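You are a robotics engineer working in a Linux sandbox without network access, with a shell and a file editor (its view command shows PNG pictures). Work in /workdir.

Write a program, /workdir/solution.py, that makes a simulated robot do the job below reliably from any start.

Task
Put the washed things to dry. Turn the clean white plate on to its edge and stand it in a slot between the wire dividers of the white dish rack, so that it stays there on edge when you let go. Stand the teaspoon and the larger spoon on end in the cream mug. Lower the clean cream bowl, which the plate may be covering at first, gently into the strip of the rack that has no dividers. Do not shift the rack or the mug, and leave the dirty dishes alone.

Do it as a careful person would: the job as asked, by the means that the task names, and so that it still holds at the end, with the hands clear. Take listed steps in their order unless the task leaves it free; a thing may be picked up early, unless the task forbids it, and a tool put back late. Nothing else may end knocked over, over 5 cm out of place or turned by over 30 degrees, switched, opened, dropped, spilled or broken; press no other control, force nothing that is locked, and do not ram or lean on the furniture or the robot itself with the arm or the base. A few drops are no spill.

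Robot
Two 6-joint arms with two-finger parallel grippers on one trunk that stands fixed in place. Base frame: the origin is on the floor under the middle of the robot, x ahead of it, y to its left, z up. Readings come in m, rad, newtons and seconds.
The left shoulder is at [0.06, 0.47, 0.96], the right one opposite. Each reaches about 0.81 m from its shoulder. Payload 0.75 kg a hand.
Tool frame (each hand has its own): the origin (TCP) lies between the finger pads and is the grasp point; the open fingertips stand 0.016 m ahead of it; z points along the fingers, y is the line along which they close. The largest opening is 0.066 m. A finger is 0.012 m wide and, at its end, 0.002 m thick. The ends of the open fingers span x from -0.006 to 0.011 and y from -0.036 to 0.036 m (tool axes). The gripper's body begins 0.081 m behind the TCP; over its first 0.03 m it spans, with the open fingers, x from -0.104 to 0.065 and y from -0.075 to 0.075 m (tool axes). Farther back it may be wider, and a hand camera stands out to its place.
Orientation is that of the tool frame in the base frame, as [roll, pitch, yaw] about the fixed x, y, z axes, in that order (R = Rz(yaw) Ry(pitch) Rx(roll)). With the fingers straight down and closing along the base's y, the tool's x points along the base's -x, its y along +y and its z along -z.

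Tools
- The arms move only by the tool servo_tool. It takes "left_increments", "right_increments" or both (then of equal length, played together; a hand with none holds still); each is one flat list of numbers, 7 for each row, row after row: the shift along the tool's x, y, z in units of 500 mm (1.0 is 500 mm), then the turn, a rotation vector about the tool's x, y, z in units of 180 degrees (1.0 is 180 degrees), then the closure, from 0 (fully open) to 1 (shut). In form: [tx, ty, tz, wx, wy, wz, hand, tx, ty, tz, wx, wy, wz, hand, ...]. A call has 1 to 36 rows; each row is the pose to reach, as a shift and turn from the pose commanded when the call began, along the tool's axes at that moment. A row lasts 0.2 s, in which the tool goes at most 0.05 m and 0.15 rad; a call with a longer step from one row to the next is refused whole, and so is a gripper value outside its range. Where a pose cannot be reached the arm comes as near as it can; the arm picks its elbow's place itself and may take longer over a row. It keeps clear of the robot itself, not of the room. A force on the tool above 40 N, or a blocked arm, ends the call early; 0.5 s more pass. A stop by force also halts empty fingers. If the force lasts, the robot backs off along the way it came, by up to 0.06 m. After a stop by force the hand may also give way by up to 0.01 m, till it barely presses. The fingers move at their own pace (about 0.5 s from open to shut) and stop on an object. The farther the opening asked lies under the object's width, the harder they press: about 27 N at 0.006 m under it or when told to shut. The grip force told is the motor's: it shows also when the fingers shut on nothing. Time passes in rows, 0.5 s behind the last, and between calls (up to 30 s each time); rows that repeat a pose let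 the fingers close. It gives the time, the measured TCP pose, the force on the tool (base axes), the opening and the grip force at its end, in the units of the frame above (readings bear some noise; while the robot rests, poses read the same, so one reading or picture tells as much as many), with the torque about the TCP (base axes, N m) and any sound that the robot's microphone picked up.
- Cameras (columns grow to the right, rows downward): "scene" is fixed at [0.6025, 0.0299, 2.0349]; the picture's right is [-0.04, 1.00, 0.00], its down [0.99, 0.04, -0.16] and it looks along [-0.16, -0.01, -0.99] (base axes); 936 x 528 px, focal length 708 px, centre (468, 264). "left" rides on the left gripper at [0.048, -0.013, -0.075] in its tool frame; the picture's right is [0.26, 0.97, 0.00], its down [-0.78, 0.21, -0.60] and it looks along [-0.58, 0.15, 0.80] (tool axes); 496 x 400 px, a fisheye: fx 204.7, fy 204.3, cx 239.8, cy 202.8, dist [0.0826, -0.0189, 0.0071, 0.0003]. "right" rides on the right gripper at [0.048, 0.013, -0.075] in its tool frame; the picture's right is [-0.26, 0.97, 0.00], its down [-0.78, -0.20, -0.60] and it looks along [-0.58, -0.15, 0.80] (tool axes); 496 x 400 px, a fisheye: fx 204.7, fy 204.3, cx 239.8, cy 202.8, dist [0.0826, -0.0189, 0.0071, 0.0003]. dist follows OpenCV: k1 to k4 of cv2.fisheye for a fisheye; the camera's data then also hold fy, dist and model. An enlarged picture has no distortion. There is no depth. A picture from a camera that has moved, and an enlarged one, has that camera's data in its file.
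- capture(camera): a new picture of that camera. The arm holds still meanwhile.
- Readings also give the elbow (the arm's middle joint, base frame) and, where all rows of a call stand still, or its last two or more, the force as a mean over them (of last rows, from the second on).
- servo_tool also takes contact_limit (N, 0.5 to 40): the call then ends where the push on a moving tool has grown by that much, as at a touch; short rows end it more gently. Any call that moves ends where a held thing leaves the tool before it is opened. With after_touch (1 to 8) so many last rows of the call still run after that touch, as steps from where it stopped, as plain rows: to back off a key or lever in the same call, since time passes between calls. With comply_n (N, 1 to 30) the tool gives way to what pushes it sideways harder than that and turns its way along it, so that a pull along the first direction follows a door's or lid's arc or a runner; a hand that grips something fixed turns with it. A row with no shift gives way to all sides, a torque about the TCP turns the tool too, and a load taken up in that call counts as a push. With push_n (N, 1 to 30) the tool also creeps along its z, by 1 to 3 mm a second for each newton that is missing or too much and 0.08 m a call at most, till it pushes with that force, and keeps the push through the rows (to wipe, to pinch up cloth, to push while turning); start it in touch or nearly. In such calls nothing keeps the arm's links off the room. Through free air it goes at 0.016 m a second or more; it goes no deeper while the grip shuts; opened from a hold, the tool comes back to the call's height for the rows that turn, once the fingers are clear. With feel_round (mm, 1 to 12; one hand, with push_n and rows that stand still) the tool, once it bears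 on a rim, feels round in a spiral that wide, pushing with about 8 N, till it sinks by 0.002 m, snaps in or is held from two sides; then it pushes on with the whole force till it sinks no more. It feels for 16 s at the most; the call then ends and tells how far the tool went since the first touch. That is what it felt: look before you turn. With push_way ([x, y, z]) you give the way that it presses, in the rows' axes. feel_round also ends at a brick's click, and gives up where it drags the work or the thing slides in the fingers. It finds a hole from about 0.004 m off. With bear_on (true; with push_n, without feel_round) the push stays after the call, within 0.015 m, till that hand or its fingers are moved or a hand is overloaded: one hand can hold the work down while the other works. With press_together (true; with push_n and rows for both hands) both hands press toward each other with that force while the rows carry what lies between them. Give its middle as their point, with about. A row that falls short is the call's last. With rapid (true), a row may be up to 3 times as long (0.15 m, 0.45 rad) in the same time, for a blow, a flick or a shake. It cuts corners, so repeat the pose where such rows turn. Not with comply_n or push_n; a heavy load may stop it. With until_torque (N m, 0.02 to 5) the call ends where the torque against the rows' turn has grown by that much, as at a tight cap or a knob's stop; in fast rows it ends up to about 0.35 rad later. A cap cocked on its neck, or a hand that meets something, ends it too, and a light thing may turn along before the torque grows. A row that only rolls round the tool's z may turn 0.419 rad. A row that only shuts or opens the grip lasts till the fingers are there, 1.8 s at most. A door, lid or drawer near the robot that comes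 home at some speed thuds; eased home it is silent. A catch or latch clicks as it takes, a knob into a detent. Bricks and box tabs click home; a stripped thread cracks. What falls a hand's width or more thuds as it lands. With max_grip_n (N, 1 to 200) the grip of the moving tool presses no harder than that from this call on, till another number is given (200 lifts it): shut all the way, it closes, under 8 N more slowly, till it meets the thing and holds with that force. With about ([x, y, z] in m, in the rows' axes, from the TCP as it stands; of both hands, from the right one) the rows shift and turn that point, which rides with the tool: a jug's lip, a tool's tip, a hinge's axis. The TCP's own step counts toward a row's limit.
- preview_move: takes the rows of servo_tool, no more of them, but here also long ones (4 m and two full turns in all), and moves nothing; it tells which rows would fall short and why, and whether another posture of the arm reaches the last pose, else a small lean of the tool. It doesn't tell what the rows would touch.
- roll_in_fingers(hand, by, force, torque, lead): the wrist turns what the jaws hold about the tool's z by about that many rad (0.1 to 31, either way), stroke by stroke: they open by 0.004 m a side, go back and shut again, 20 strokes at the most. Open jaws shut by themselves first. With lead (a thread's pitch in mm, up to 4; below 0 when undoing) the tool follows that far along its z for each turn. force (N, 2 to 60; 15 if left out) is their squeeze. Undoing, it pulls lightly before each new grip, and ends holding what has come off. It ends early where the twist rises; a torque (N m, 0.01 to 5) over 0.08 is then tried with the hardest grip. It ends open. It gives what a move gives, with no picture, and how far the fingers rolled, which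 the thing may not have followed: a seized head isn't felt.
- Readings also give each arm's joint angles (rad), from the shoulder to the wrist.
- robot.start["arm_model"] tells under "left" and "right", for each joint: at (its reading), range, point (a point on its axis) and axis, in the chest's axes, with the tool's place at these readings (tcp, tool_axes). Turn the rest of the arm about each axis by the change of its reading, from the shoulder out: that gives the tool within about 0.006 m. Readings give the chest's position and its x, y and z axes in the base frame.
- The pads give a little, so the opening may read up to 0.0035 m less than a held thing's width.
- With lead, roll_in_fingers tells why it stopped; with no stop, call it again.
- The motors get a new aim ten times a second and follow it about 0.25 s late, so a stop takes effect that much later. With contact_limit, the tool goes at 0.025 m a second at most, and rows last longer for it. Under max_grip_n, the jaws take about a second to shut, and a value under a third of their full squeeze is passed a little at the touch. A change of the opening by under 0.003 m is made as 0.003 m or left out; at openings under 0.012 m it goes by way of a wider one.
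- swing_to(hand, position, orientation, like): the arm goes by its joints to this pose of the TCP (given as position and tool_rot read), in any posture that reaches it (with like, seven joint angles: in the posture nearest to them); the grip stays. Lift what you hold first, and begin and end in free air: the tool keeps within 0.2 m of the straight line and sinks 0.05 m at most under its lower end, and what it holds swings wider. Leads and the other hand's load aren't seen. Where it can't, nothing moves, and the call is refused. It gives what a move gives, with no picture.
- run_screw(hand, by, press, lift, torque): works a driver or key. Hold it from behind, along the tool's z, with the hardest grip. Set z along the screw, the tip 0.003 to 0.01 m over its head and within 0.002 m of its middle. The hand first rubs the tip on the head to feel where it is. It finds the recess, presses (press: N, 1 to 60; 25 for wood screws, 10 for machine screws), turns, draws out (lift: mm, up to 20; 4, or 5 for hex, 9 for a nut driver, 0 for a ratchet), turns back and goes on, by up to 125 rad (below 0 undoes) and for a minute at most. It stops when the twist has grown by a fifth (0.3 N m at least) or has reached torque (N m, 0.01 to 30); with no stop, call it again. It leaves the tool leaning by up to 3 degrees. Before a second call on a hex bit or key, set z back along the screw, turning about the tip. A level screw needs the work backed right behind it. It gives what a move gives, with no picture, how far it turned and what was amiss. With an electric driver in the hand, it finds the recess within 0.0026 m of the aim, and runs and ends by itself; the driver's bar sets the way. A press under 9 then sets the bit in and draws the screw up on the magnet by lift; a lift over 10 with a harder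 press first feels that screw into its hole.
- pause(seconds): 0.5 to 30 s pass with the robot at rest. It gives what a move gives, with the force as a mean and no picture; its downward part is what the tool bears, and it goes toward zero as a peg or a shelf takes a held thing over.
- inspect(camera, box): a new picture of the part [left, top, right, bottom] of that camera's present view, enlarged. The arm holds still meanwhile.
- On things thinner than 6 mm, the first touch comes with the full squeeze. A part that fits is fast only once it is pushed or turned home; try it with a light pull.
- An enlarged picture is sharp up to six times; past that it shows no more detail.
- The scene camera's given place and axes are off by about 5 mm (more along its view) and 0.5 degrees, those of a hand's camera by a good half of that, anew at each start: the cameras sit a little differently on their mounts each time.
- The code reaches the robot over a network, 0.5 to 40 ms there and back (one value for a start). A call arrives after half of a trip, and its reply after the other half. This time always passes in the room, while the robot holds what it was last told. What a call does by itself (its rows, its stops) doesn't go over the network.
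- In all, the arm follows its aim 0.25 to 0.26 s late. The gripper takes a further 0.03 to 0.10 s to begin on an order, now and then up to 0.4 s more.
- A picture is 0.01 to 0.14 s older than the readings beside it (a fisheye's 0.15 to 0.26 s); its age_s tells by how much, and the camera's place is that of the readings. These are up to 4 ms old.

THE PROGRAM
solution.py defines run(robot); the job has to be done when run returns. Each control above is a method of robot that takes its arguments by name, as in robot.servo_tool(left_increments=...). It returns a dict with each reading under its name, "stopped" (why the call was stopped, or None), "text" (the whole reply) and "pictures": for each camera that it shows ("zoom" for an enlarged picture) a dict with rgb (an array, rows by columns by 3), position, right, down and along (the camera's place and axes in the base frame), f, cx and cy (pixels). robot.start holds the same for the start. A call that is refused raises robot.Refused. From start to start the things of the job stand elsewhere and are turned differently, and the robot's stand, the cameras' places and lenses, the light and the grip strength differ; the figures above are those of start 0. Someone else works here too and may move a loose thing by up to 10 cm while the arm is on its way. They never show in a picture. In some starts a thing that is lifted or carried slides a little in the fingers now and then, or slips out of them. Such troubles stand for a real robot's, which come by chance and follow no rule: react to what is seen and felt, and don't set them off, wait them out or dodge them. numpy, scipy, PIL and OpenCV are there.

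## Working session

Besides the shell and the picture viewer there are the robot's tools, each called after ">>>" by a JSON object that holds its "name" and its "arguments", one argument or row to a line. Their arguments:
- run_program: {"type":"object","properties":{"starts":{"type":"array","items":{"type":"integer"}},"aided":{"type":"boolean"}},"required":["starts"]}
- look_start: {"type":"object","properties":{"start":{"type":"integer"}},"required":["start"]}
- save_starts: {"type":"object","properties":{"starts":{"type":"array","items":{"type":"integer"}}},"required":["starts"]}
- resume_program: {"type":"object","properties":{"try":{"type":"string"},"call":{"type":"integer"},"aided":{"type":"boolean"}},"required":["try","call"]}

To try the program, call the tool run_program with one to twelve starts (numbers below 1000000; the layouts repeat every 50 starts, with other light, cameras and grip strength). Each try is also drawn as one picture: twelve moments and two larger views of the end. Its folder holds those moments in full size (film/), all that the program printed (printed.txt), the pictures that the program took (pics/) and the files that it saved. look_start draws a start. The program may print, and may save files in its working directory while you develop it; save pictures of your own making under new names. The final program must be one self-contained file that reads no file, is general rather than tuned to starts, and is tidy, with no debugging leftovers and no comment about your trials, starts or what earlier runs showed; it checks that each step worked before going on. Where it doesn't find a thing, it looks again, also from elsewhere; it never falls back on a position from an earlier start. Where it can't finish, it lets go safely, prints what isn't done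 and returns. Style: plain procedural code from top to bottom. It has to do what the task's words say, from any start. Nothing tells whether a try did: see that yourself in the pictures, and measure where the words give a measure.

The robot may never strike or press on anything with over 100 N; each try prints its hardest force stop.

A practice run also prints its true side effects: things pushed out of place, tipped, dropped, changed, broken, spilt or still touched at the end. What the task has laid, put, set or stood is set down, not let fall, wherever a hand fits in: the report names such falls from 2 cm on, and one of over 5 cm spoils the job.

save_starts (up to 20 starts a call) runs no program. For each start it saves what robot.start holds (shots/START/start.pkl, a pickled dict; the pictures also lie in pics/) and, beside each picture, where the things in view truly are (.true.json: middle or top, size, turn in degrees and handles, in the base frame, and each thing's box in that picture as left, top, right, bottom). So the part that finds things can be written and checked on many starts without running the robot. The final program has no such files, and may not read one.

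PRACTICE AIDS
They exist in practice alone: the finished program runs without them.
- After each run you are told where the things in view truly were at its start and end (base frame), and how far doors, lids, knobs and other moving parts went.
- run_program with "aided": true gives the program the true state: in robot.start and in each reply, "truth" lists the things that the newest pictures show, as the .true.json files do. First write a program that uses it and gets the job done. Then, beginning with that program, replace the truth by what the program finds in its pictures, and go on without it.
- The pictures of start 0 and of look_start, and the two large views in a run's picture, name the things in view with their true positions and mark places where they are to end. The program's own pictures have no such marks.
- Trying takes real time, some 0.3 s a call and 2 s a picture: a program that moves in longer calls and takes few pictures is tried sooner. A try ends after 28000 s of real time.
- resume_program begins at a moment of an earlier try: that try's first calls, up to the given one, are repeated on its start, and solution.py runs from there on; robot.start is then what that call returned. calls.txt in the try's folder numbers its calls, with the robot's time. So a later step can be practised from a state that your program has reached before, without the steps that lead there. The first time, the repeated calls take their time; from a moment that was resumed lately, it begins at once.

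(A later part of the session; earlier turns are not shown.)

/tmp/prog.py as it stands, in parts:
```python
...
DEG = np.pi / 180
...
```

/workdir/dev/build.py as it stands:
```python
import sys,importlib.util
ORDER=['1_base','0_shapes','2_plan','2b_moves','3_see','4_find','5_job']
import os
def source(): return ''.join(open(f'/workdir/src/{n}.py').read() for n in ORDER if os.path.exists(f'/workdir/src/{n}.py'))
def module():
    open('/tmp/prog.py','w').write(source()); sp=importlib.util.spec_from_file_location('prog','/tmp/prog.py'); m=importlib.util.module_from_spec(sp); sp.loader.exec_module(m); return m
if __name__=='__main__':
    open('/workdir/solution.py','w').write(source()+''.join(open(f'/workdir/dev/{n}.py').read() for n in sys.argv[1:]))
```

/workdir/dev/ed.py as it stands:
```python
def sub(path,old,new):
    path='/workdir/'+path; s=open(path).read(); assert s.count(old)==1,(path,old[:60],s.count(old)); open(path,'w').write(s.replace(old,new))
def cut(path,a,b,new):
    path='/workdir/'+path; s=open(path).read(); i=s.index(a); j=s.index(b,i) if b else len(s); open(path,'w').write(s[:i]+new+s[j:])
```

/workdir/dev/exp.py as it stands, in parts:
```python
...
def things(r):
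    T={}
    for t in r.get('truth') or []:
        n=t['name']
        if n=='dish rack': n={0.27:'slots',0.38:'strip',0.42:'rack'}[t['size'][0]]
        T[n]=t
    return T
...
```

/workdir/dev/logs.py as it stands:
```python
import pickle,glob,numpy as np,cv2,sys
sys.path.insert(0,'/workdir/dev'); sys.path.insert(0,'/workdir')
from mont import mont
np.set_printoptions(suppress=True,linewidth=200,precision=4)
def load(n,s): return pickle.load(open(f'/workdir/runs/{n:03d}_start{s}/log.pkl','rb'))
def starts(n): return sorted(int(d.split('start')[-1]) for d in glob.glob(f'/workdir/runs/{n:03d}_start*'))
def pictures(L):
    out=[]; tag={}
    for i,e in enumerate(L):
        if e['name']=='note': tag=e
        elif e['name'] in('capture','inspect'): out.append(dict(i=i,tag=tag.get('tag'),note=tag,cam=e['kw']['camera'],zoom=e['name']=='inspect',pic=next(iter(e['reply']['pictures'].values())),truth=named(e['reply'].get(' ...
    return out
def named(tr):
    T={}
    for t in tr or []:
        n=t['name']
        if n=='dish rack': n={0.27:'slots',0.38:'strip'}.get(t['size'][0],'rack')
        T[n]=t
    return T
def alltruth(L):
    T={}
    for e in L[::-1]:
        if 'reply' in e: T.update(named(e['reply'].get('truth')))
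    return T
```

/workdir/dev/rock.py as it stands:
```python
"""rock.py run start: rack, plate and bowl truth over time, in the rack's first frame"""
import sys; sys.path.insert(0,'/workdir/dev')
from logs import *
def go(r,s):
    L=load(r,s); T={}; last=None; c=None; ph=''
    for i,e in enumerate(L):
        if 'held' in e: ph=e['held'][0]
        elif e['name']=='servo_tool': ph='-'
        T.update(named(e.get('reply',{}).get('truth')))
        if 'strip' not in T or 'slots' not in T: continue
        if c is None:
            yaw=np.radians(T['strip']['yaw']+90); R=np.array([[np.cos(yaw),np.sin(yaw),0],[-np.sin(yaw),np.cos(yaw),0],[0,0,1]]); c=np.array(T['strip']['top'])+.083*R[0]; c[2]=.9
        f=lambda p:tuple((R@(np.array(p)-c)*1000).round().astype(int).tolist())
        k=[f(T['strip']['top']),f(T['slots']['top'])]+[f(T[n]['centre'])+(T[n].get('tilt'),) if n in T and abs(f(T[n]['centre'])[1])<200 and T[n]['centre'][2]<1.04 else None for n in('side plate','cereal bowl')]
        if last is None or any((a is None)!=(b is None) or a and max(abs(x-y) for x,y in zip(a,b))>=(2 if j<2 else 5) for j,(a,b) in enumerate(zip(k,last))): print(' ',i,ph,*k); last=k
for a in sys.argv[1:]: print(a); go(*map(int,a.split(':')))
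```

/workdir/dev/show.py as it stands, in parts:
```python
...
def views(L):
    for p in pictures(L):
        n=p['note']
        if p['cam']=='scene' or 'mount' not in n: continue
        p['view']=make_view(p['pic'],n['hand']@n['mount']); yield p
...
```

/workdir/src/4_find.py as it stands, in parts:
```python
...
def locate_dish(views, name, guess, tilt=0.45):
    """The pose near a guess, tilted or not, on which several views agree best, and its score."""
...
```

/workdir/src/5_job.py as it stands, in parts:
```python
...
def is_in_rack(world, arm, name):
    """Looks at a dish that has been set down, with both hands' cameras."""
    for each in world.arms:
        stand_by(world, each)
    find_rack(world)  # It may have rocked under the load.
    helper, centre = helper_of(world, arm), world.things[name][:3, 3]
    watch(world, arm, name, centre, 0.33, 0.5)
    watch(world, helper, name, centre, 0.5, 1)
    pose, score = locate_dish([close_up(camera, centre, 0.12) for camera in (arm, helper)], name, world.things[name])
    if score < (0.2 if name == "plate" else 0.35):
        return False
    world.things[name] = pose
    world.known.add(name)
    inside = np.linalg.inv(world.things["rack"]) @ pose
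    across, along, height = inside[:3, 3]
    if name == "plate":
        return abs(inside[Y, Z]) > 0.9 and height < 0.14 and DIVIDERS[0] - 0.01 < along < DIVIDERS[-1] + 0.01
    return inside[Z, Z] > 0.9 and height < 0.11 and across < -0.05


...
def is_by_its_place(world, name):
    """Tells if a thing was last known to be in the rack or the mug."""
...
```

```bash
cd /workdir && cat dev/t_inplace.py; cat dev/x_resume.py; cat dev/resume.txt; echo; cat dev/callno.py; sed -n 80,140p dev/diag.py; cat dev/hook.py
```

```text
"""t_inplace.py "[runs]": replays the dish check"""
import sys; sys.path.insert(0,'/workdir/dev')
from show import *
NM={'plate':'side plate','bowl':'cereal bowl'}
def checks(runs):
  for r in runs:
    for s in starts(r):
        try: L=load(r,s)
        except Exception: continue
        fix=next((e['fix'] for e in L[::-1] if e.get('tag')=='fix'),None)
        V=[p for p in views(L) if p['zoom'] and 'is_in_place' in p['tag'][:24]]
        for a,b in zip(V[::2],V[1::2]):
            held=[e for e in L[:a['i']] if 'held' in e][-1]['held'][0]
            t=next((named(e['reply'].get('truth')).get(NM.get(held,held)) for e in L[b['i']:a['i']-8:-1] if 'reply' in e and named(e['reply'].get('truth')).get(NM.get(held,held))),None)
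            yield dict(r=r,s=s,name=held,views=[a['view'],b['view']],things=a['note']['things'],truth=t,fix=fix,i=a['i'])
if __name__=='__main__':
    ims=[]
    for c in checks(eval(sys.argv[1])):
        if c['name']!='plate' or (len(sys.argv)>2 and str(c['s'])!=sys.argv[2]): continue
        P,v=locate_dish(c['views'],'plate',c['things']['plate']); I=np.linalg.inv(c['things']['rack'])@P
        print(c['r'],c['s'],'%.2f'%v,(I[:3,3]*1000).round(),I[:3,2].round(2),'err',(((c['fix']@P@shift(z=-.01))[:3,3]-c['truth']['centre'])*1000).round(),c['truth'].get('tilt'))
        for w in c['views']: ims.append(draw(w,OUTLINES['plate'],P,k=640/max(w.image.shape[:2])))
    mont(ims[:6],'/workdir/view/a.png',2,1)


# ---- experiment: go on from the middle of a try (steps in dev/resume.txt)
def _exp(robot):
    todo=open('/workdir/dev/resume.txt').read().split()
    R=robot.servo_tool(left_increments=[0]*21,right_increments=[0]*21)
    R=dict(R); R['pictures']={c:robot.capture(camera=c)['pictures'][c] for c in('left','right','scene')}; robot.start=R
    T=logs.named(hook.LOG[-1]['reply'].get('truth'))
    left, right = make_arm(robot, "left", 1), make_arm(robot, "right", -1)
    world = SimpleNamespace(robot=robot, arms=[left, right], things={}, known=set(), put_in=set(), placed=[], survey=[], not_seen_at={n:[] for n in SEEN}, middle=np.array([0.42, 0, COUNTER]), left_limit=0.58)
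    t=T.get('side plate')
    if t and 'plate' not in todo: world.things['plate']=shift(*t['centre'])@turn(Z,t['yaw']*DEG)@turn(X,np.pi/2); world.placed.append('plate')
    if 'teaspoon' not in ' '.join(todo): world.placed.append('teaspoon')
    get_bearings(world)
    for k,name in enumerate(todo):
        if '@' in name:
            name,xyz=name.split('@'); todo[k]=name; world.things[name]=shift(*map(float,xyz.split(','))); world.not_seen_at[name].append(world.things[name])
    for name in todo: put_to_dry(world,world.arms[name in SPOON_SCALE],name)
    for arm in world.arms: attempt(stand_by, world, arm)
    print('placed',world.placed)
run=hook.wrap(_exp)
bowl@0.44,0.25,0.97

"""callno.py run start logindex: the call number for resume_program"""
import sys; sys.path.insert(0,'/workdir/dev')
import logs
r,s,i=map(int,sys.argv[1:]); L=logs.load(r,s); print(sum('reply' in e and e['name'] in('servo_tool','capture','inspect') for e in L[:i+1]),L[i]['reply'].get('time'))
_take=take_reading
def take_reading(arm,reply):
    _take(arm,reply)
    if arm.holds and hook.LOG[-1]['name']=='servo_tool': hook.LOG[-1]['held']=(arm.holds,true_pose(arm),arm.grip,_chain(5))
_main=run
def _run(robot):
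    try: _main(robot)
    finally: hook.note('fix',fix=_fix())
run=hook.wrap(_run)
"""Dev only: records every call of a run."""
import pickle, sys, time, traceback
LOG=[]
class Recorder:
    def __init__(s,robot):
        s._r=robot; s.Refused=robot.Refused; s.start=robot.start
        LOG.append(dict(name='start',kw={},reply=robot.start))
    def __getattr__(s,name):
        f=getattr(s._r,name)
        def call(**kw):
            r=f(**kw); LOG.append(dict(name=name,kw=kw,reply=r)); return r
        return call
def note(tag,**kw): LOG.append(dict(name='note',tag=tag,**kw))
def wrap(run):
    def wrapped(robot):
        old=sys.stdout; sys.stdout=open('out.txt','w',buffering=1); t=time.process_time()
        try: run(Recorder(robot))
        except Exception: traceback.print_exc(file=sys.stdout); print('CRASH',file=old)
        finally:
            print('cpu %.0f calls %d'%(time.process_time()-t,len(LOG)))
            sys.stdout=old; pickle.dump(LOG,open('log.pkl','wb'))
    return wrapped
```

```bash
cd /workdir && export OMP_NUM_THREADS=1 && cat > dev/t_seat.py <<'E'
"""t_seat.py runs: replays the last look at the bowl; measured against true tilt"""
import sys; sys.path.insert(0,'/workdir/dev')
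from show import *
def one(a):
    r,s=a
    try: L=load(r,s)
    except Exception: return
    V=[p for p in views(L) if p['zoom']][-2:]
    if 'is_in_rack' not in V[0]['tag']: return
    th=V[0]['note']['things']; T={}
    for e in L: T.update(named(e.get('reply',{}).get('truth')))
    P,v=locate_dish([p['view'] for p in V],'bowl',th['bowl']); I=np.linalg.inv(th['rack'])@P
    return r,s,v,np.degrees(np.arccos(I[2,2])),I[0,3]*1e3,I[2,3]*1e3,T['cereal bowl'].get('tilt',0),np.degrees(np.arccos(th['rack'][2,2]))
if __name__=='__main__':
    from multiprocessing import Pool
    R=sorted(filter(None,Pool(2).map(one,[(r,s) for r in map(int,sys.argv[1:]) for s in starts(r)])),key=lambda x:-x[3])
    print(len(R),'min score %.2f'%min(x[2] for x in R))
    for x in R[:14]: print('%d:%d score %.2f tilt %.0f a %.0f z %.0f true tilt %d rack %.0f'%x)
E
python3 dev/t_seat.py 34 36 38 39 44 45 46
```

```text
73 min score 0.37
44:141 score 0.57 tilt 21 a -70 z 95 true tilt 21 rack 0
46:153 score 0.58 tilt 20 a -75 z 94 true tilt 20 rack 0
34:68 score 0.57 tilt 18 a -78 z 96 true tilt 23 rack 4
34:102 score 0.37 tilt 10 a 117 z 289 true tilt 0 rack 0
46:155 score 0.49 tilt 4 a -75 z 91 true tilt 0 rack 0
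46:156 score 0.42 tilt 3 a -71 z 88 true tilt 0 rack 0
36:116 score 0.58 tilt 3 a -74 z 91 true tilt 4 rack 0
38:125 score 0.45 tilt 3 a -77 z 93 true tilt 0 rack 0
44:140 score 0.54 tilt 3 a -77 z 90 true tilt 5 rack 4
46:151 score 0.44 tilt 3 a -71 z 87 true tilt 0 rack 0
46:158 score 0.55 tilt 2 a -77 z 89 true tilt 0 rack 0
34:103 score 0.57 tilt 2 a -75 z 89 true tilt 0 rack 0
44:147 score 0.58 tilt 2 a -75 z 88 true tilt 0 rack 0
38:118 score 0.62 tilt 2 a -76 z 90 true tilt 5 rack 5
```

```bash
cd /workdir && export OMP_NUM_THREADS=1 && python3 - <<'E'
import sys; sys.path.insert(0,'dev')
from ed import sub
sub('src/5_job.py','''    return inside[Z, Z] > 0.9 and height < 0.11 and across < -0.05
''','''    return inside[Z, Z] > np.cos(12 * DEG) and height < 0.11 and across < -0.05
''')
sub('dev/x_resume.py','''world.not_seen_at[name].append(world.things[name])''','''world.not_seen_at[name].append(world.things[name])
            if is_by_its_place(world,name): world.put_in.add(name); world.not_seen_at[name].clear()''')
import logs
for r,s in((46,153),(44,141),(34,68)):
    L=logs.load(r,s); T={}
    for e in L: T.update(logs.named(e.get('reply',{}).get('truth')))
    i=max(i for i,e in enumerate(L) if 'held' in e); j=next(k for k in range(i,len(L)) if L[k]['name']=='inspect')
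    print(r,s,j,sum('reply' in e and e['name'] in('servo_tool','capture','inspect') for e in L[:j]),T['cereal bowl'])
E
```

```text
46 153 861 757 {'name': 'cereal bowl', 'centre': [0.336, -0.075, 0.968], 'size': [0.15, 0.148, 0.068], 'yaw': -156.0, 'tilt': 20, 'foot_top_z': [0.901, 1.035]}
44 141 571 496 {'name': 'cereal bowl', 'centre': [0.341, -0.076, 0.968], 'size': [0.15, 0.148, 0.068], 'yaw': -130.0, 'tilt': 21, 'foot_top_z': [0.899, 1.037]}
34 68 596 521 {'name': 'cereal bowl', 'centre': [0.319, -0.128, 0.966], 'size': [0.15, 0.148, 0.068], 'yaw': 142.0, 'tilt': 23, 'foot_top_z': [0.897, 1.036]}
```

```bash
cd /workdir && echo "bowl@0.322,-0.075,0.995" > dev/resume.txt && python3 dev/build.py diag x_resume
```

```text
(no output)
```

>>> {"name": "resume_program", "arguments": {
  "try": "046_start153",
  "call": 757,
  "aided": true
}}

```text
start 153: the program ran to its end; ended at 1181 s after 183 calls; force stops 0; side effects: none; picture: runs/047_start153/film.png
truly, at the start (base frame, m): side plate middle [0.46, 0.33, 0.972], turned -90.0 degrees; dish rack top [0.448, -0.01, 0.924], turned -90.0 degrees; teaspoon middle [0.325, -0.309, 0.907], turned -15.0 degrees; spoon middle [0.309, -0.395, 0.909], turned -180.0 degrees; cereal bowl middle [0.46, 0.33, 0.934], turned -90.0 degrees; dish rack top [0.317, -0.05, 0.924], turned -90.0 degrees; spray bottle trigger middle [0.364, 0.611, 1.125], turned to -0.0 degrees (shut 0.0, open 20.0); spray bottle middle [0.4, 0.605, 1.035], turned -10.0 degrees; mug middle [0.507, -0.391, 0.947], turned 88.0 degrees; kitchen scale tare button middle [0.299, 0.715, 0.919], slid to -0.0 (shut 0.0, open 0.002); dishwasher program dial middle [0.263, -0.463, 0.782], turned to 0.0 degrees (shut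 0.0, open 240.0); kitchen scale middle [0.385, 0.77, 0.909], turned -90.0 degrees; front ring knob middle [0.613, -0.409, 0.913], turned to 0.0 degrees (shut 0.0, open 270.0); kettle switch middle [0.596, 0.668, 0.938], turned to 0.0 degrees (shut 0.0, open 14.0); dish cloth middle [0.39, -0.797, 0.904], its own corners [[0.253, -0.68, 0.903], [0.267, -0.931, 0.904], [0.526, -0.917, 0.905], [0.509, -0.661, 0.903]], 100% lying open; back ring knob middle [0.613, -0.289, 0.913], turned to 0.0 degrees (shut 0.0, open 270.0)
truly, at the end (base frame, m): side plate middle [0.443, 0.097, 1.02], turned -8.0 degrees; dish rack top [0.449, -0.011, 0.924], turned -90.0 degrees; teaspoon middle [0.51, -0.385, 0.972], turned -95.0 degrees; spoon middle [0.495, -0.383, 0.983], turned -80.0 degrees; cereal bowl middle [0.323, -0.112, 0.958], turned -152.0 degrees; dish rack top [0.317, -0.051, 0.924], turned -90.0 degrees; spray bottle middle [0.4, 0.605, 1.035], turned -10.0 degrees; mug middle [0.507, -0.391, 0.947], turned 88.0 degrees; cooker hood low fan button middle [0.604, -0.479, 1.562], slid to -0.0 (shut 0.0, open 0.002); cooker hood high fan button middle [0.604, -0.514, 1.562], slid to -0.0 (shut 0.0, open 0.002); cooker hood light button middle [0.604, -0.429, 1.562], slid to -0.0 (shut 0.0, open 0.002); front ring knob middle [0.613, -0.409, 0.913], turned to 0.0 degrees (shut 0.0, open 270.0)
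truly, parts that move: spray bottle trigger turns from 0 (shut) to 20 (open) degrees: -0 at the start, -0 to -0 on the way, -0 at the end; kitchen scale tare button slides from 0 (shut) to 2 (open) mm: -0 at the start, -0 to -0 on the way, -0 at the end; dishwasher program dial turns from 0 (shut) to 240 (open) degrees: 0 at the start, 0 to 0 on the way, 0 at the end; front ring knob turns from 0 (shut) to 270 (open) degrees: 0 at the start, 0 to 0 on the way, 0 at the end; kettle switch turns from 0 (shut) to 14 (open) degrees: 0 at the start, 0 to 0 on the way, 0 at the end; back ring knob turns from 0 (shut) to 270 (open) degrees: 0 at the start, 0 to 0 on the way, 0 at the end; cooker hood light button slides from 0 (shut) to 2 (open) mm: -0 at the start, -0 to -0 on the way, -0 at the end; cooker hood low fan button slides from 0 (shut) to 2 (open) mm: -0 at the start, -0 to -0 on the way, -0 at the end
```

```bash
cd /workdir && cut -c1-150 runs/047_start153/out.txt; python3 dev/rock.py 47:153 | tail -25; echo "bowl@0.329,-0.076,0.995" > dev/resume.txt
```

```text
7 rack 0.53 [ 0.421 -0.047  0.9  ] [0. 0.]
10   glance l orient 0.55 19mm 2.8deg
15   glance r orient 0.60 18mm 2.3deg
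22 rack 0.55 [ 0.421 -0.046  0.9  ] [0. 0.]
26   glance l watch 0.55 4mm 0.3deg
30   glance r watch 0.48 7mm 0.3deg
34 NOT IN PLACE bowl 0.59 err [ 2  7 -7] true [0.336, -0.075, 0.968] 20
39   glance l find 0.42 7mm 1.0deg
45   glance l find 0.31
51   glance l find 0.35
53  recognise bowl 3 best 0.00 other 0.22 NONE askew 0.30
56   glance l find 0.48 11mm 0.2deg
62   glance l find 0.30
64  recognise bowl 5 best 0.00 other 0.52 NONE askew 0.17
67   glance l find 0.23
73   glance l find 0.45 12mm 0.8deg
75  recognise bowl 7 best 0.00 other 0.52 NONE askew 0.16
Trouble: the bowl is not to be seen
75 choose 0.024 [-1.46  0.23 -0.    0.   -0.15  3.82  0.22  0.    0.    0.  ]
79   glance l pick 0.57 11mm 0.6deg
79  sight bowl 0.49 True [-3. -6.  3.] 0deg err [ 0  1 -4]
83  sight bowl 0.54 True [ 3. -1. -1.] 0deg err [ 2  0 -6]
92  short pick [ 0. -1.  6.] w 0.036
105 choose 0.008 [4.13 0.22 0.   0.   0.  ]
110   glance r watch 0.53 1mm 0.6deg
112   glance l line_up 0.44 4mm 0.6deg
122  grip bowl 0.46 [  3.   4. -12.] [11. -7.  2.] hand [ 3.  2. -3.] err [-1  5 -2]
122 choose 0.035 [ 1.84 -0.1   0.    0.    0.  ]
124 choose 0.013 [ 2.06 -0.1   0.    0.    0.  ]
128   glance r watch 0.55 5mm 0.8deg
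130   glance l line_up 0.49 5mm 1.2deg
140  grip bowl 0.49 [-6.  0.  1.] [-0.  4. -3.] hand [ 2. -0. -1.] err [-1  1 -1]
140 choose 0.012 [ 2.06 -0.    0.    0.    0.  ]
191  short put [0. 4. 4.] w 0.0092
206 rack 0.58 [ 0.423 -0.046  0.9  ] [0. 0.]
210   glance l watch 0.66 3mm 0.9deg
214   glance r watch 0.44 4mm 0.9deg
218 IN PLACE bowl 0.57 err [ 1  6 -4] true [0.323, -0.112, 0.958] 0
placed ['plate', 'teaspoon', 'bowl']
cpu 46 calls 222
47:153
  0  (-83, 0, 24) (48, 40, 24) (42, 147, 120, 81) (-64, -25, 68, 20)
  100 bowl (-83, -1, 24) (49, 39, 24) (43, 147, 120, 81) (-64, -24, 77, 16)
  102 bowl (-83, -1, 24) (49, 39, 24) (43, 147, 120, 81) (-62, -22, 91, 15)
  103 bowl (-83, -1, 24) (49, 39, 24) (43, 147, 120, 81) (-58, -19, 99, 15)
  104 bowl (-83, -1, 24) (49, 39, 24) (43, 147, 120, 81) None
  158 bowl (-83, -1, 24) (49, 39, 24) (43, 147, 120, 81) (-66, -55, 139, 13)
  160 bowl (-83, -1, 24) (49, 39, 24) (43, 147, 120, 81) (-67, -54, 133, 13)
  165 bowl (-83, -1, 24) (49, 39, 24) (43, 147, 120, 81) (-68, -55, 128, 13)
  169 bowl (-83, -1, 24) (49, 39, 24) (43, 147, 120, 81) (-67, -54, 122, 12)
  170 bowl (-83, -1, 24) (49, 39, 24) (43, 147, 120, 81) (-66, -54, 116, 13)
  171 bowl (-83, -1, 24) (49, 39, 24) (43, 147, 120, 81) (-67, -54, 111, 12)
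  172 bowl (-83, -1, 24) (49, 39, 24) (43, 147, 120, 81) (-68, -56, 105, 12)
  173 bowl (-83, -1, 24) (49, 39, 24) (43, 147, 120, 81) (-70, -56, 99, 12)
  176 bowl (-83, -1, 24) (49, 39, 24) (43, 147, 120, 81) (-74, -54, 94, 9)
  178 bowl (-83, -1, 24) (49, 39, 24) (43, 147, 120, 81) (-74, -54, 87, 8)
  179 bowl (-83, -1, 24) (49, 39, 24) (43, 147, 120, 81) (-76, -54, 82, 5)
  181 bowl (-83, -1, 24) (49, 39, 24) (43, 147, 120, 81) (-77, -56, 77, 3)
  183 bowl (-83, -1, 24) (49, 39, 24) (43, 147, 120, 81) (-76, -58, 72, 4)
  185 bowl (-83, -1, 24) (49, 39, 24) (43, 147, 120, 81) (-76, -57, 63, 4)
  191 - (-83, -1, 24) (49, 39, 24) (43, 147, 120, 81) (-77, -62, 58, 0)
```

>>> {"name": "resume_program", "arguments": {
  "try": "044_start141",
  "call": 496,
  "aided": true
}}

```text
start 141: the program ran to its end; ended at 910 s after 169 calls; force stops 0; side effects: none; picture: runs/048_start141/film.png
truly, at the start (base frame, m): side plate middle [0.46, 0.43, 0.972], turned -90.0 degrees; dish rack top [0.448, 0.09, 0.924], turned -90.0 degrees; teaspoon middle [0.325, -0.369, 0.907], turned -163.0 degrees; drying mug top [0.477, -0.359, 0.907], turned -96.0 degrees; spoon middle [0.309, -0.295, 0.909], turned -180.0 degrees; cereal bowl middle [0.46, 0.43, 0.934], turned -90.0 degrees; dish rack top [0.317, 0.05, 0.924], turned -90.0 degrees; spray bottle trigger middle [0.364, 0.711, 1.125], turned to -0.0 degrees (shut 0.0, open 20.0); mug middle [0.475, -0.377, 0.947], turned -96.0 degrees; spray bottle middle [0.4, 0.705, 1.035], turned -10.0 degrees; dish cloth middle [0.39, -0.697, 0.904], its own corners [[0.253, -0.58, 0.903], [0.267, -0.831, 0.904], [0.526, -0.817, 0.905], [0.509, -0.561, 0.903]], 100% lying open; kitchen scale tare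 button middle [0.299, 0.815, 0.919], slid to -0.0 (shut 0.0, open 0.002); front ring knob middle [0.613, -0.309, 0.913], turned to 0.0 degrees (shut 0.0, open 270.0)
truly, at the end (base frame, m): side plate middle [0.451, 0.165, 1.02], turned -8.0 degrees; dish rack top [0.448, 0.087, 0.924], turned -90.0 degrees; teaspoon middle [0.495, -0.375, 0.972], turned 137.0 degrees; drying mug top [0.477, -0.359, 0.907], turned -96.0 degrees; spoon middle [0.501, -0.371, 0.983], turned 146.0 degrees; cereal bowl middle [0.322, -0.04, 0.958], turned -130.0 degrees; dish rack top [0.317, 0.048, 0.924], turned -90.0 degrees; spray bottle trigger middle [0.364, 0.711, 1.125], turned to -0.0 degrees (shut 0.0, open 20.0); mug middle [0.475, -0.377, 0.947], turned -96.0 degrees; spray bottle middle [0.4, 0.705, 1.035], turned -10.0 degrees; front ring knob middle [0.613, -0.309, 0.913], turned to 0.0 degrees (shut 0.0, open 270.0)
truly, parts that move: spray bottle trigger turns from 0 (shut) to 20 (open) degrees: -0 at the start, -0 to -0 on the way, -0 at the end; kitchen scale tare button slides from 0 (shut) to 2 (open) mm: -0 at the start, -0 to -0 on the way, -0 at the end; front ring knob turns from 0 (shut) to 270 (open) degrees: 0 at the start, 0 to 0 on the way, 0 at the end; back ring knob turns from 0 (shut) to 270 (open) degrees: 0 at the start, 0 to 0 on the way, 0 at the end; top drawer slides from 0 (shut) to 475 (open) mm: 0 at the start, 0 to 0 on the way, 0 at the end; second drawer slides from 0 (shut) to 475 (open) mm: 0 at the start, 0 to 0 on the way, 0 at the end; kettle switch turns from 0 (shut) to 14 (open) degrees: 0 at the start, 0 to 0 on the way, 0 at the end; kettle lid turns from 0 (shut) to 82 (open) degrees: -0 at the start, -0 to -0 on the way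, -0 at the end
```

```bash
cd /workdir && grep -E "recog|PLACE|Trouble|grip|short" runs/048_start141/out.txt | cut -c1-150; echo "bowl@0.306,-0.128,0.995" > dev/resume.txt
```

```text
34 NOT IN PLACE bowl 0.46 err [-1  4 -7] true [0.341, -0.076, 0.968] 21
54  recognise bowl 3 best 0.00 other 0.26 NONE askew 0.25
66  recognise bowl 5 best 0.00 other 0.37 NONE askew 0.23
77  recognise bowl 7 best 0.00 other 0.37 NONE askew 0.19
Trouble: the bowl is not to be seen
93  short pick [-1.  1. -1.] w 0.0359
123  grip bowl 0.53 [-7.  2. -3.] [ 2.  3. -1.] hand [-1. -3.  0.] err [-2  1  1]
170  short put [-3.  1. -0.] w 0.0099
198 IN PLACE bowl 0.59 err [ 0  2 -2] true [0.322, -0.04, 0.958] 0
```

>>> {"name": "resume_program", "arguments": {
  "try": "034_start68",
  "call": 521,
  "aided": true
}}

```text
start 68: the program ran to its end; ended at 931 s after 168 calls; force stops 0; side effects: none; picture: runs/049_start68/film.png
truly, at the start (base frame, m): side plate middle [0.46, 0.33, 0.972], turned -90.0 degrees; dish rack top [0.433, -0.019, 0.924], turned -86.0 degrees; teaspoon middle [0.37, -0.37, 0.907], turned -180.0 degrees; spoon middle [0.309, -0.395, 0.909], turned -180.0 degrees; cereal bowl middle [0.46, 0.33, 0.934], turned -90.0 degrees; dish rack top [0.305, -0.068, 0.924], turned -86.0 degrees; spray bottle trigger middle [0.364, 0.611, 1.125], turned to -0.0 degrees (shut 0.0, open 20.0); spray bottle middle [0.4, 0.605, 1.035], turned -10.0 degrees; mug middle [0.493, -0.469, 0.947], turned 172.0 degrees; kitchen scale tare button middle [0.299, 0.715, 0.919], slid to -0.0 (shut 0.0, open 0.002); kitchen scale middle [0.385, 0.77, 0.909], turned -90.0 degrees; front ring knob middle [0.613, -0.409, 0.913], turned to 0.0 degrees (shut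 0.0, open 270.0); kettle switch middle [0.596, 0.668, 0.938], turned to 0.0 degrees (shut 0.0, open 14.0); dish cloth middle [0.39, -0.797, 0.904], its own corners [[0.253, -0.68, 0.903], [0.267, -0.931, 0.904], [0.526, -0.917, 0.905], [0.509, -0.661, 0.903]], 100% lying open; back ring knob middle [0.613, -0.289, 0.913], turned to 0.0 degrees (shut 0.0, open 270.0)
truly, at the end (base frame, m): side plate middle [0.408, 0.093, 1.016], turned -4.0 degrees; dish rack top [0.431, -0.018, 0.925], turned -86.0 degrees; teaspoon middle [0.525, -0.451, 0.973], turned -90.0 degrees; drying mug top [0.511, -0.471, 0.907], turned 172.0 degrees; spoon middle [0.533, -0.487, 0.983], turned 151.0 degrees; cereal bowl middle [0.309, -0.096, 0.955], turned 152.0 degrees; dish rack top [0.303, -0.067, 0.919], turned -86.0 degrees; spray bottle trigger middle [0.364, 0.611, 1.125], turned to -0.0 degrees (shut 0.0, open 20.0); mug middle [0.493, -0.469, 0.947], turned 172.0 degrees; spray bottle middle [0.4, 0.605, 1.035], turned -10.0 degrees; dishwasher program dial middle [0.263, -0.463, 0.782], turned to 0.0 degrees (shut 0.0, open 240.0); front ring knob middle [0.613, -0.409, 0.913], turned to 0.0 degrees (shut 0.0, open 270.0)
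truly, parts that move: spray bottle trigger turns from 0 (shut) to 20 (open) degrees: -0 at the start, -0 to -0 on the way, -0 at the end; kitchen scale tare button slides from 0 (shut) to 2 (open) mm: -0 at the start, -0 to -0 on the way, -0 at the end; front ring knob turns from 0 (shut) to 270 (open) degrees: 0 at the start, 0 to 0 on the way, 0 at the end; kettle switch turns from 0 (shut) to 14 (open) degrees: 0 at the start, 0 to 0 on the way, 0 at the end; back ring knob turns from 0 (shut) to 270 (open) degrees: 0 at the start, 0 to 0 on the way, 0 at the end; cooker hood low fan button slides from 0 (shut) to 2 (open) mm: -0 at the start, -0 to -0 on the way, -0 at the end; cooker hood high fan button slides from 0 (shut) to 2 (open) mm: -0 at the start, -0 to -0 on the way, -0 at the end; top drawer slides from 0 (shut) to 475 (open) mm: 0 at the start, 0 to 0 on the way, 0 at the end
```

```bash
cd /workdir && grep -E "recog|PLACE|Trouble|grip|short" runs/049_start68/out.txt | cut -c1-150; python3 dev/rock.py 49:68 | tail -8; cat dev/shifts.py; python3 dev/rock.py 46:159 | tail -30
```

```text
34 NOT IN PLACE bowl 0.57 err [-2  8 -5] true [0.319, -0.128, 0.966] 23
53  recognise bowl 3 best 0.00 other 0.30 NONE askew 0.28
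64  recognise bowl 5 best 0.00 other 0.41 NONE askew 0.22
75  recognise bowl 7 best 0.00 other 0.41 NONE askew 0.18
Trouble: the bowl is not to be seen
92  short pick [ 1.  1. -0.] w 0.036
121  grip bowl 0.54 [-6.  2. -8.] [ 9.  0. -1.] hand [ 2.  2. -5.] err [-4  6 -7]
170  short put [-2.  1.  4.] w 0.0102
197 IN PLACE bowl 0.60 err [-2  6 -6] true [0.309, -0.096, 0.955] 5
  153 bowl (-83, 0, 19) (48, 40, 25) (33, 152, 116, 84) (-70, -24, 103, 16)
  155 bowl (-83, 0, 19) (48, 40, 25) (33, 152, 116, 84) (-75, -26, 99, 14)
  156 bowl (-83, 0, 19) (48, 40, 25) (33, 152, 116, 84) (-76, -26, 94, 14)
  158 bowl (-83, 0, 19) (48, 40, 25) (33, 152, 116, 84) (-78, -24, 86, 11)
  159 bowl (-83, 0, 19) (48, 40, 25) (33, 152, 116, 84) (-80, -24, 78, 8)
  160 bowl (-83, 0, 19) (48, 40, 25) (33, 152, 116, 84) (-82, -24, 71, 5)
  163 bowl (-83, 0, 19) (48, 40, 25) (33, 152, 116, 84) (-80, -26, 65, 6)
  165 bowl (-83, 0, 19) (48, 40, 25) (33, 152, 116, 84) (-79, -26, 57, 6)
"""shifts.py runs: rack shift by phase"""
import sys; sys.path.insert(0,'/workdir/dev')
import logs,numpy as np
for r in map(int,sys.argv[1:]):
  for s in logs.starts(r):
    L=logs.load(r,s); last=None; ph='start'; D={}
    for i,e in enumerate(L):
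        if 'held' in e: ph=e['held'][0]
        elif e['name']=='servo_tool' and ph in('plate','bowl','spoon','teaspoon'): ph='after '+ph
        t=logs.named(e.get('reply',{}).get('truth')).get('strip')
        if t:
            p=np.array(t['top'][:2])*1000
            if last is not None: D[ph]=D.get(ph,0)+p-last
            last=p
    print(s,{k:v.round().astype(int).tolist() for k,v in D.items() if np.abs(v).max()>1.5},end='; ')
46:159
  0  (-83, 0, 24) (48, 40, 24) None None
  110 plate (-83, 0, 24) (48, 40, 24) (43, 148, 135, 86) None
  111 plate (-83, 0, 24) (48, 40, 24) (43, 149, 129, 86) None
  113 plate (-83, 0, 24) (48, 40, 24) (44, 149, 123, 86) None
  117 - (-83, 0, 24) (48, 40, 24) (47, 146, 121, 80) None
  118 - (-83, -1, 24) (48, 39, 24) (52, 146, 121, 80) None
  121 - (-83, -2, 24) (48, 37, 24) (51, 144, 121, 81) None
  687 bowl (-83, -3, 24) (48, 36, 24) (50, 143, 121, 81) (-69, -31, 133, 11)
  688 bowl (-83, -3, 24) (48, 36, 24) (50, 143, 121, 81) (-70, -31, 128, 12)
  690 bowl (-83, -3, 24) (48, 36, 24) (50, 143, 121, 81) (-71, -31, 123, 12)
  693 bowl (-83, -3, 24) (48, 36, 24) (50, 143, 121, 81) (-70, -30, 118, 12)
  697 bowl (-83, -3, 24) (48, 36, 24) (50, 143, 121, 81) (-71, -30, 112, 12)
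  700 bowl (-83, -3, 24) (48, 36, 24) (50, 143, 121, 81) (-70, -31, 105, 12)
  702 bowl (-83, -3, 24) (48, 36, 24) (50, 143, 121, 81) (-72, -31, 100, 10)
  704 bowl (-83, -4, 24) (48, 36, 24) (52, 142, 120, 80) (-76, -29, 93, 8)
  705 bowl (-83, -4, 24) (48, 35, 24) (52, 142, 120, 80) (-77, -28, 88, 6)
  707 bowl (-84, -5, 24) (48, 34, 24) (50, 141, 121, 80) (-79, -31, 81, 2)
  711 bowl (-84, -6, 24) (47, 32, 24) (51, 139, 120, 80) (-79, -35, 74, 3)
  713 bowl (-84, -7, 24) (47, 31, 24) (51, 138, 121, 80) (-79, -35, 67, 4)
  715 bowl (-85, -8, 24) (47, 30, 24) (52, 137, 120, 81) (-79, -36, 60, 4)
```

```bash
cd /workdir && python3 dev/build.py diag
```

```text
(no output)
```

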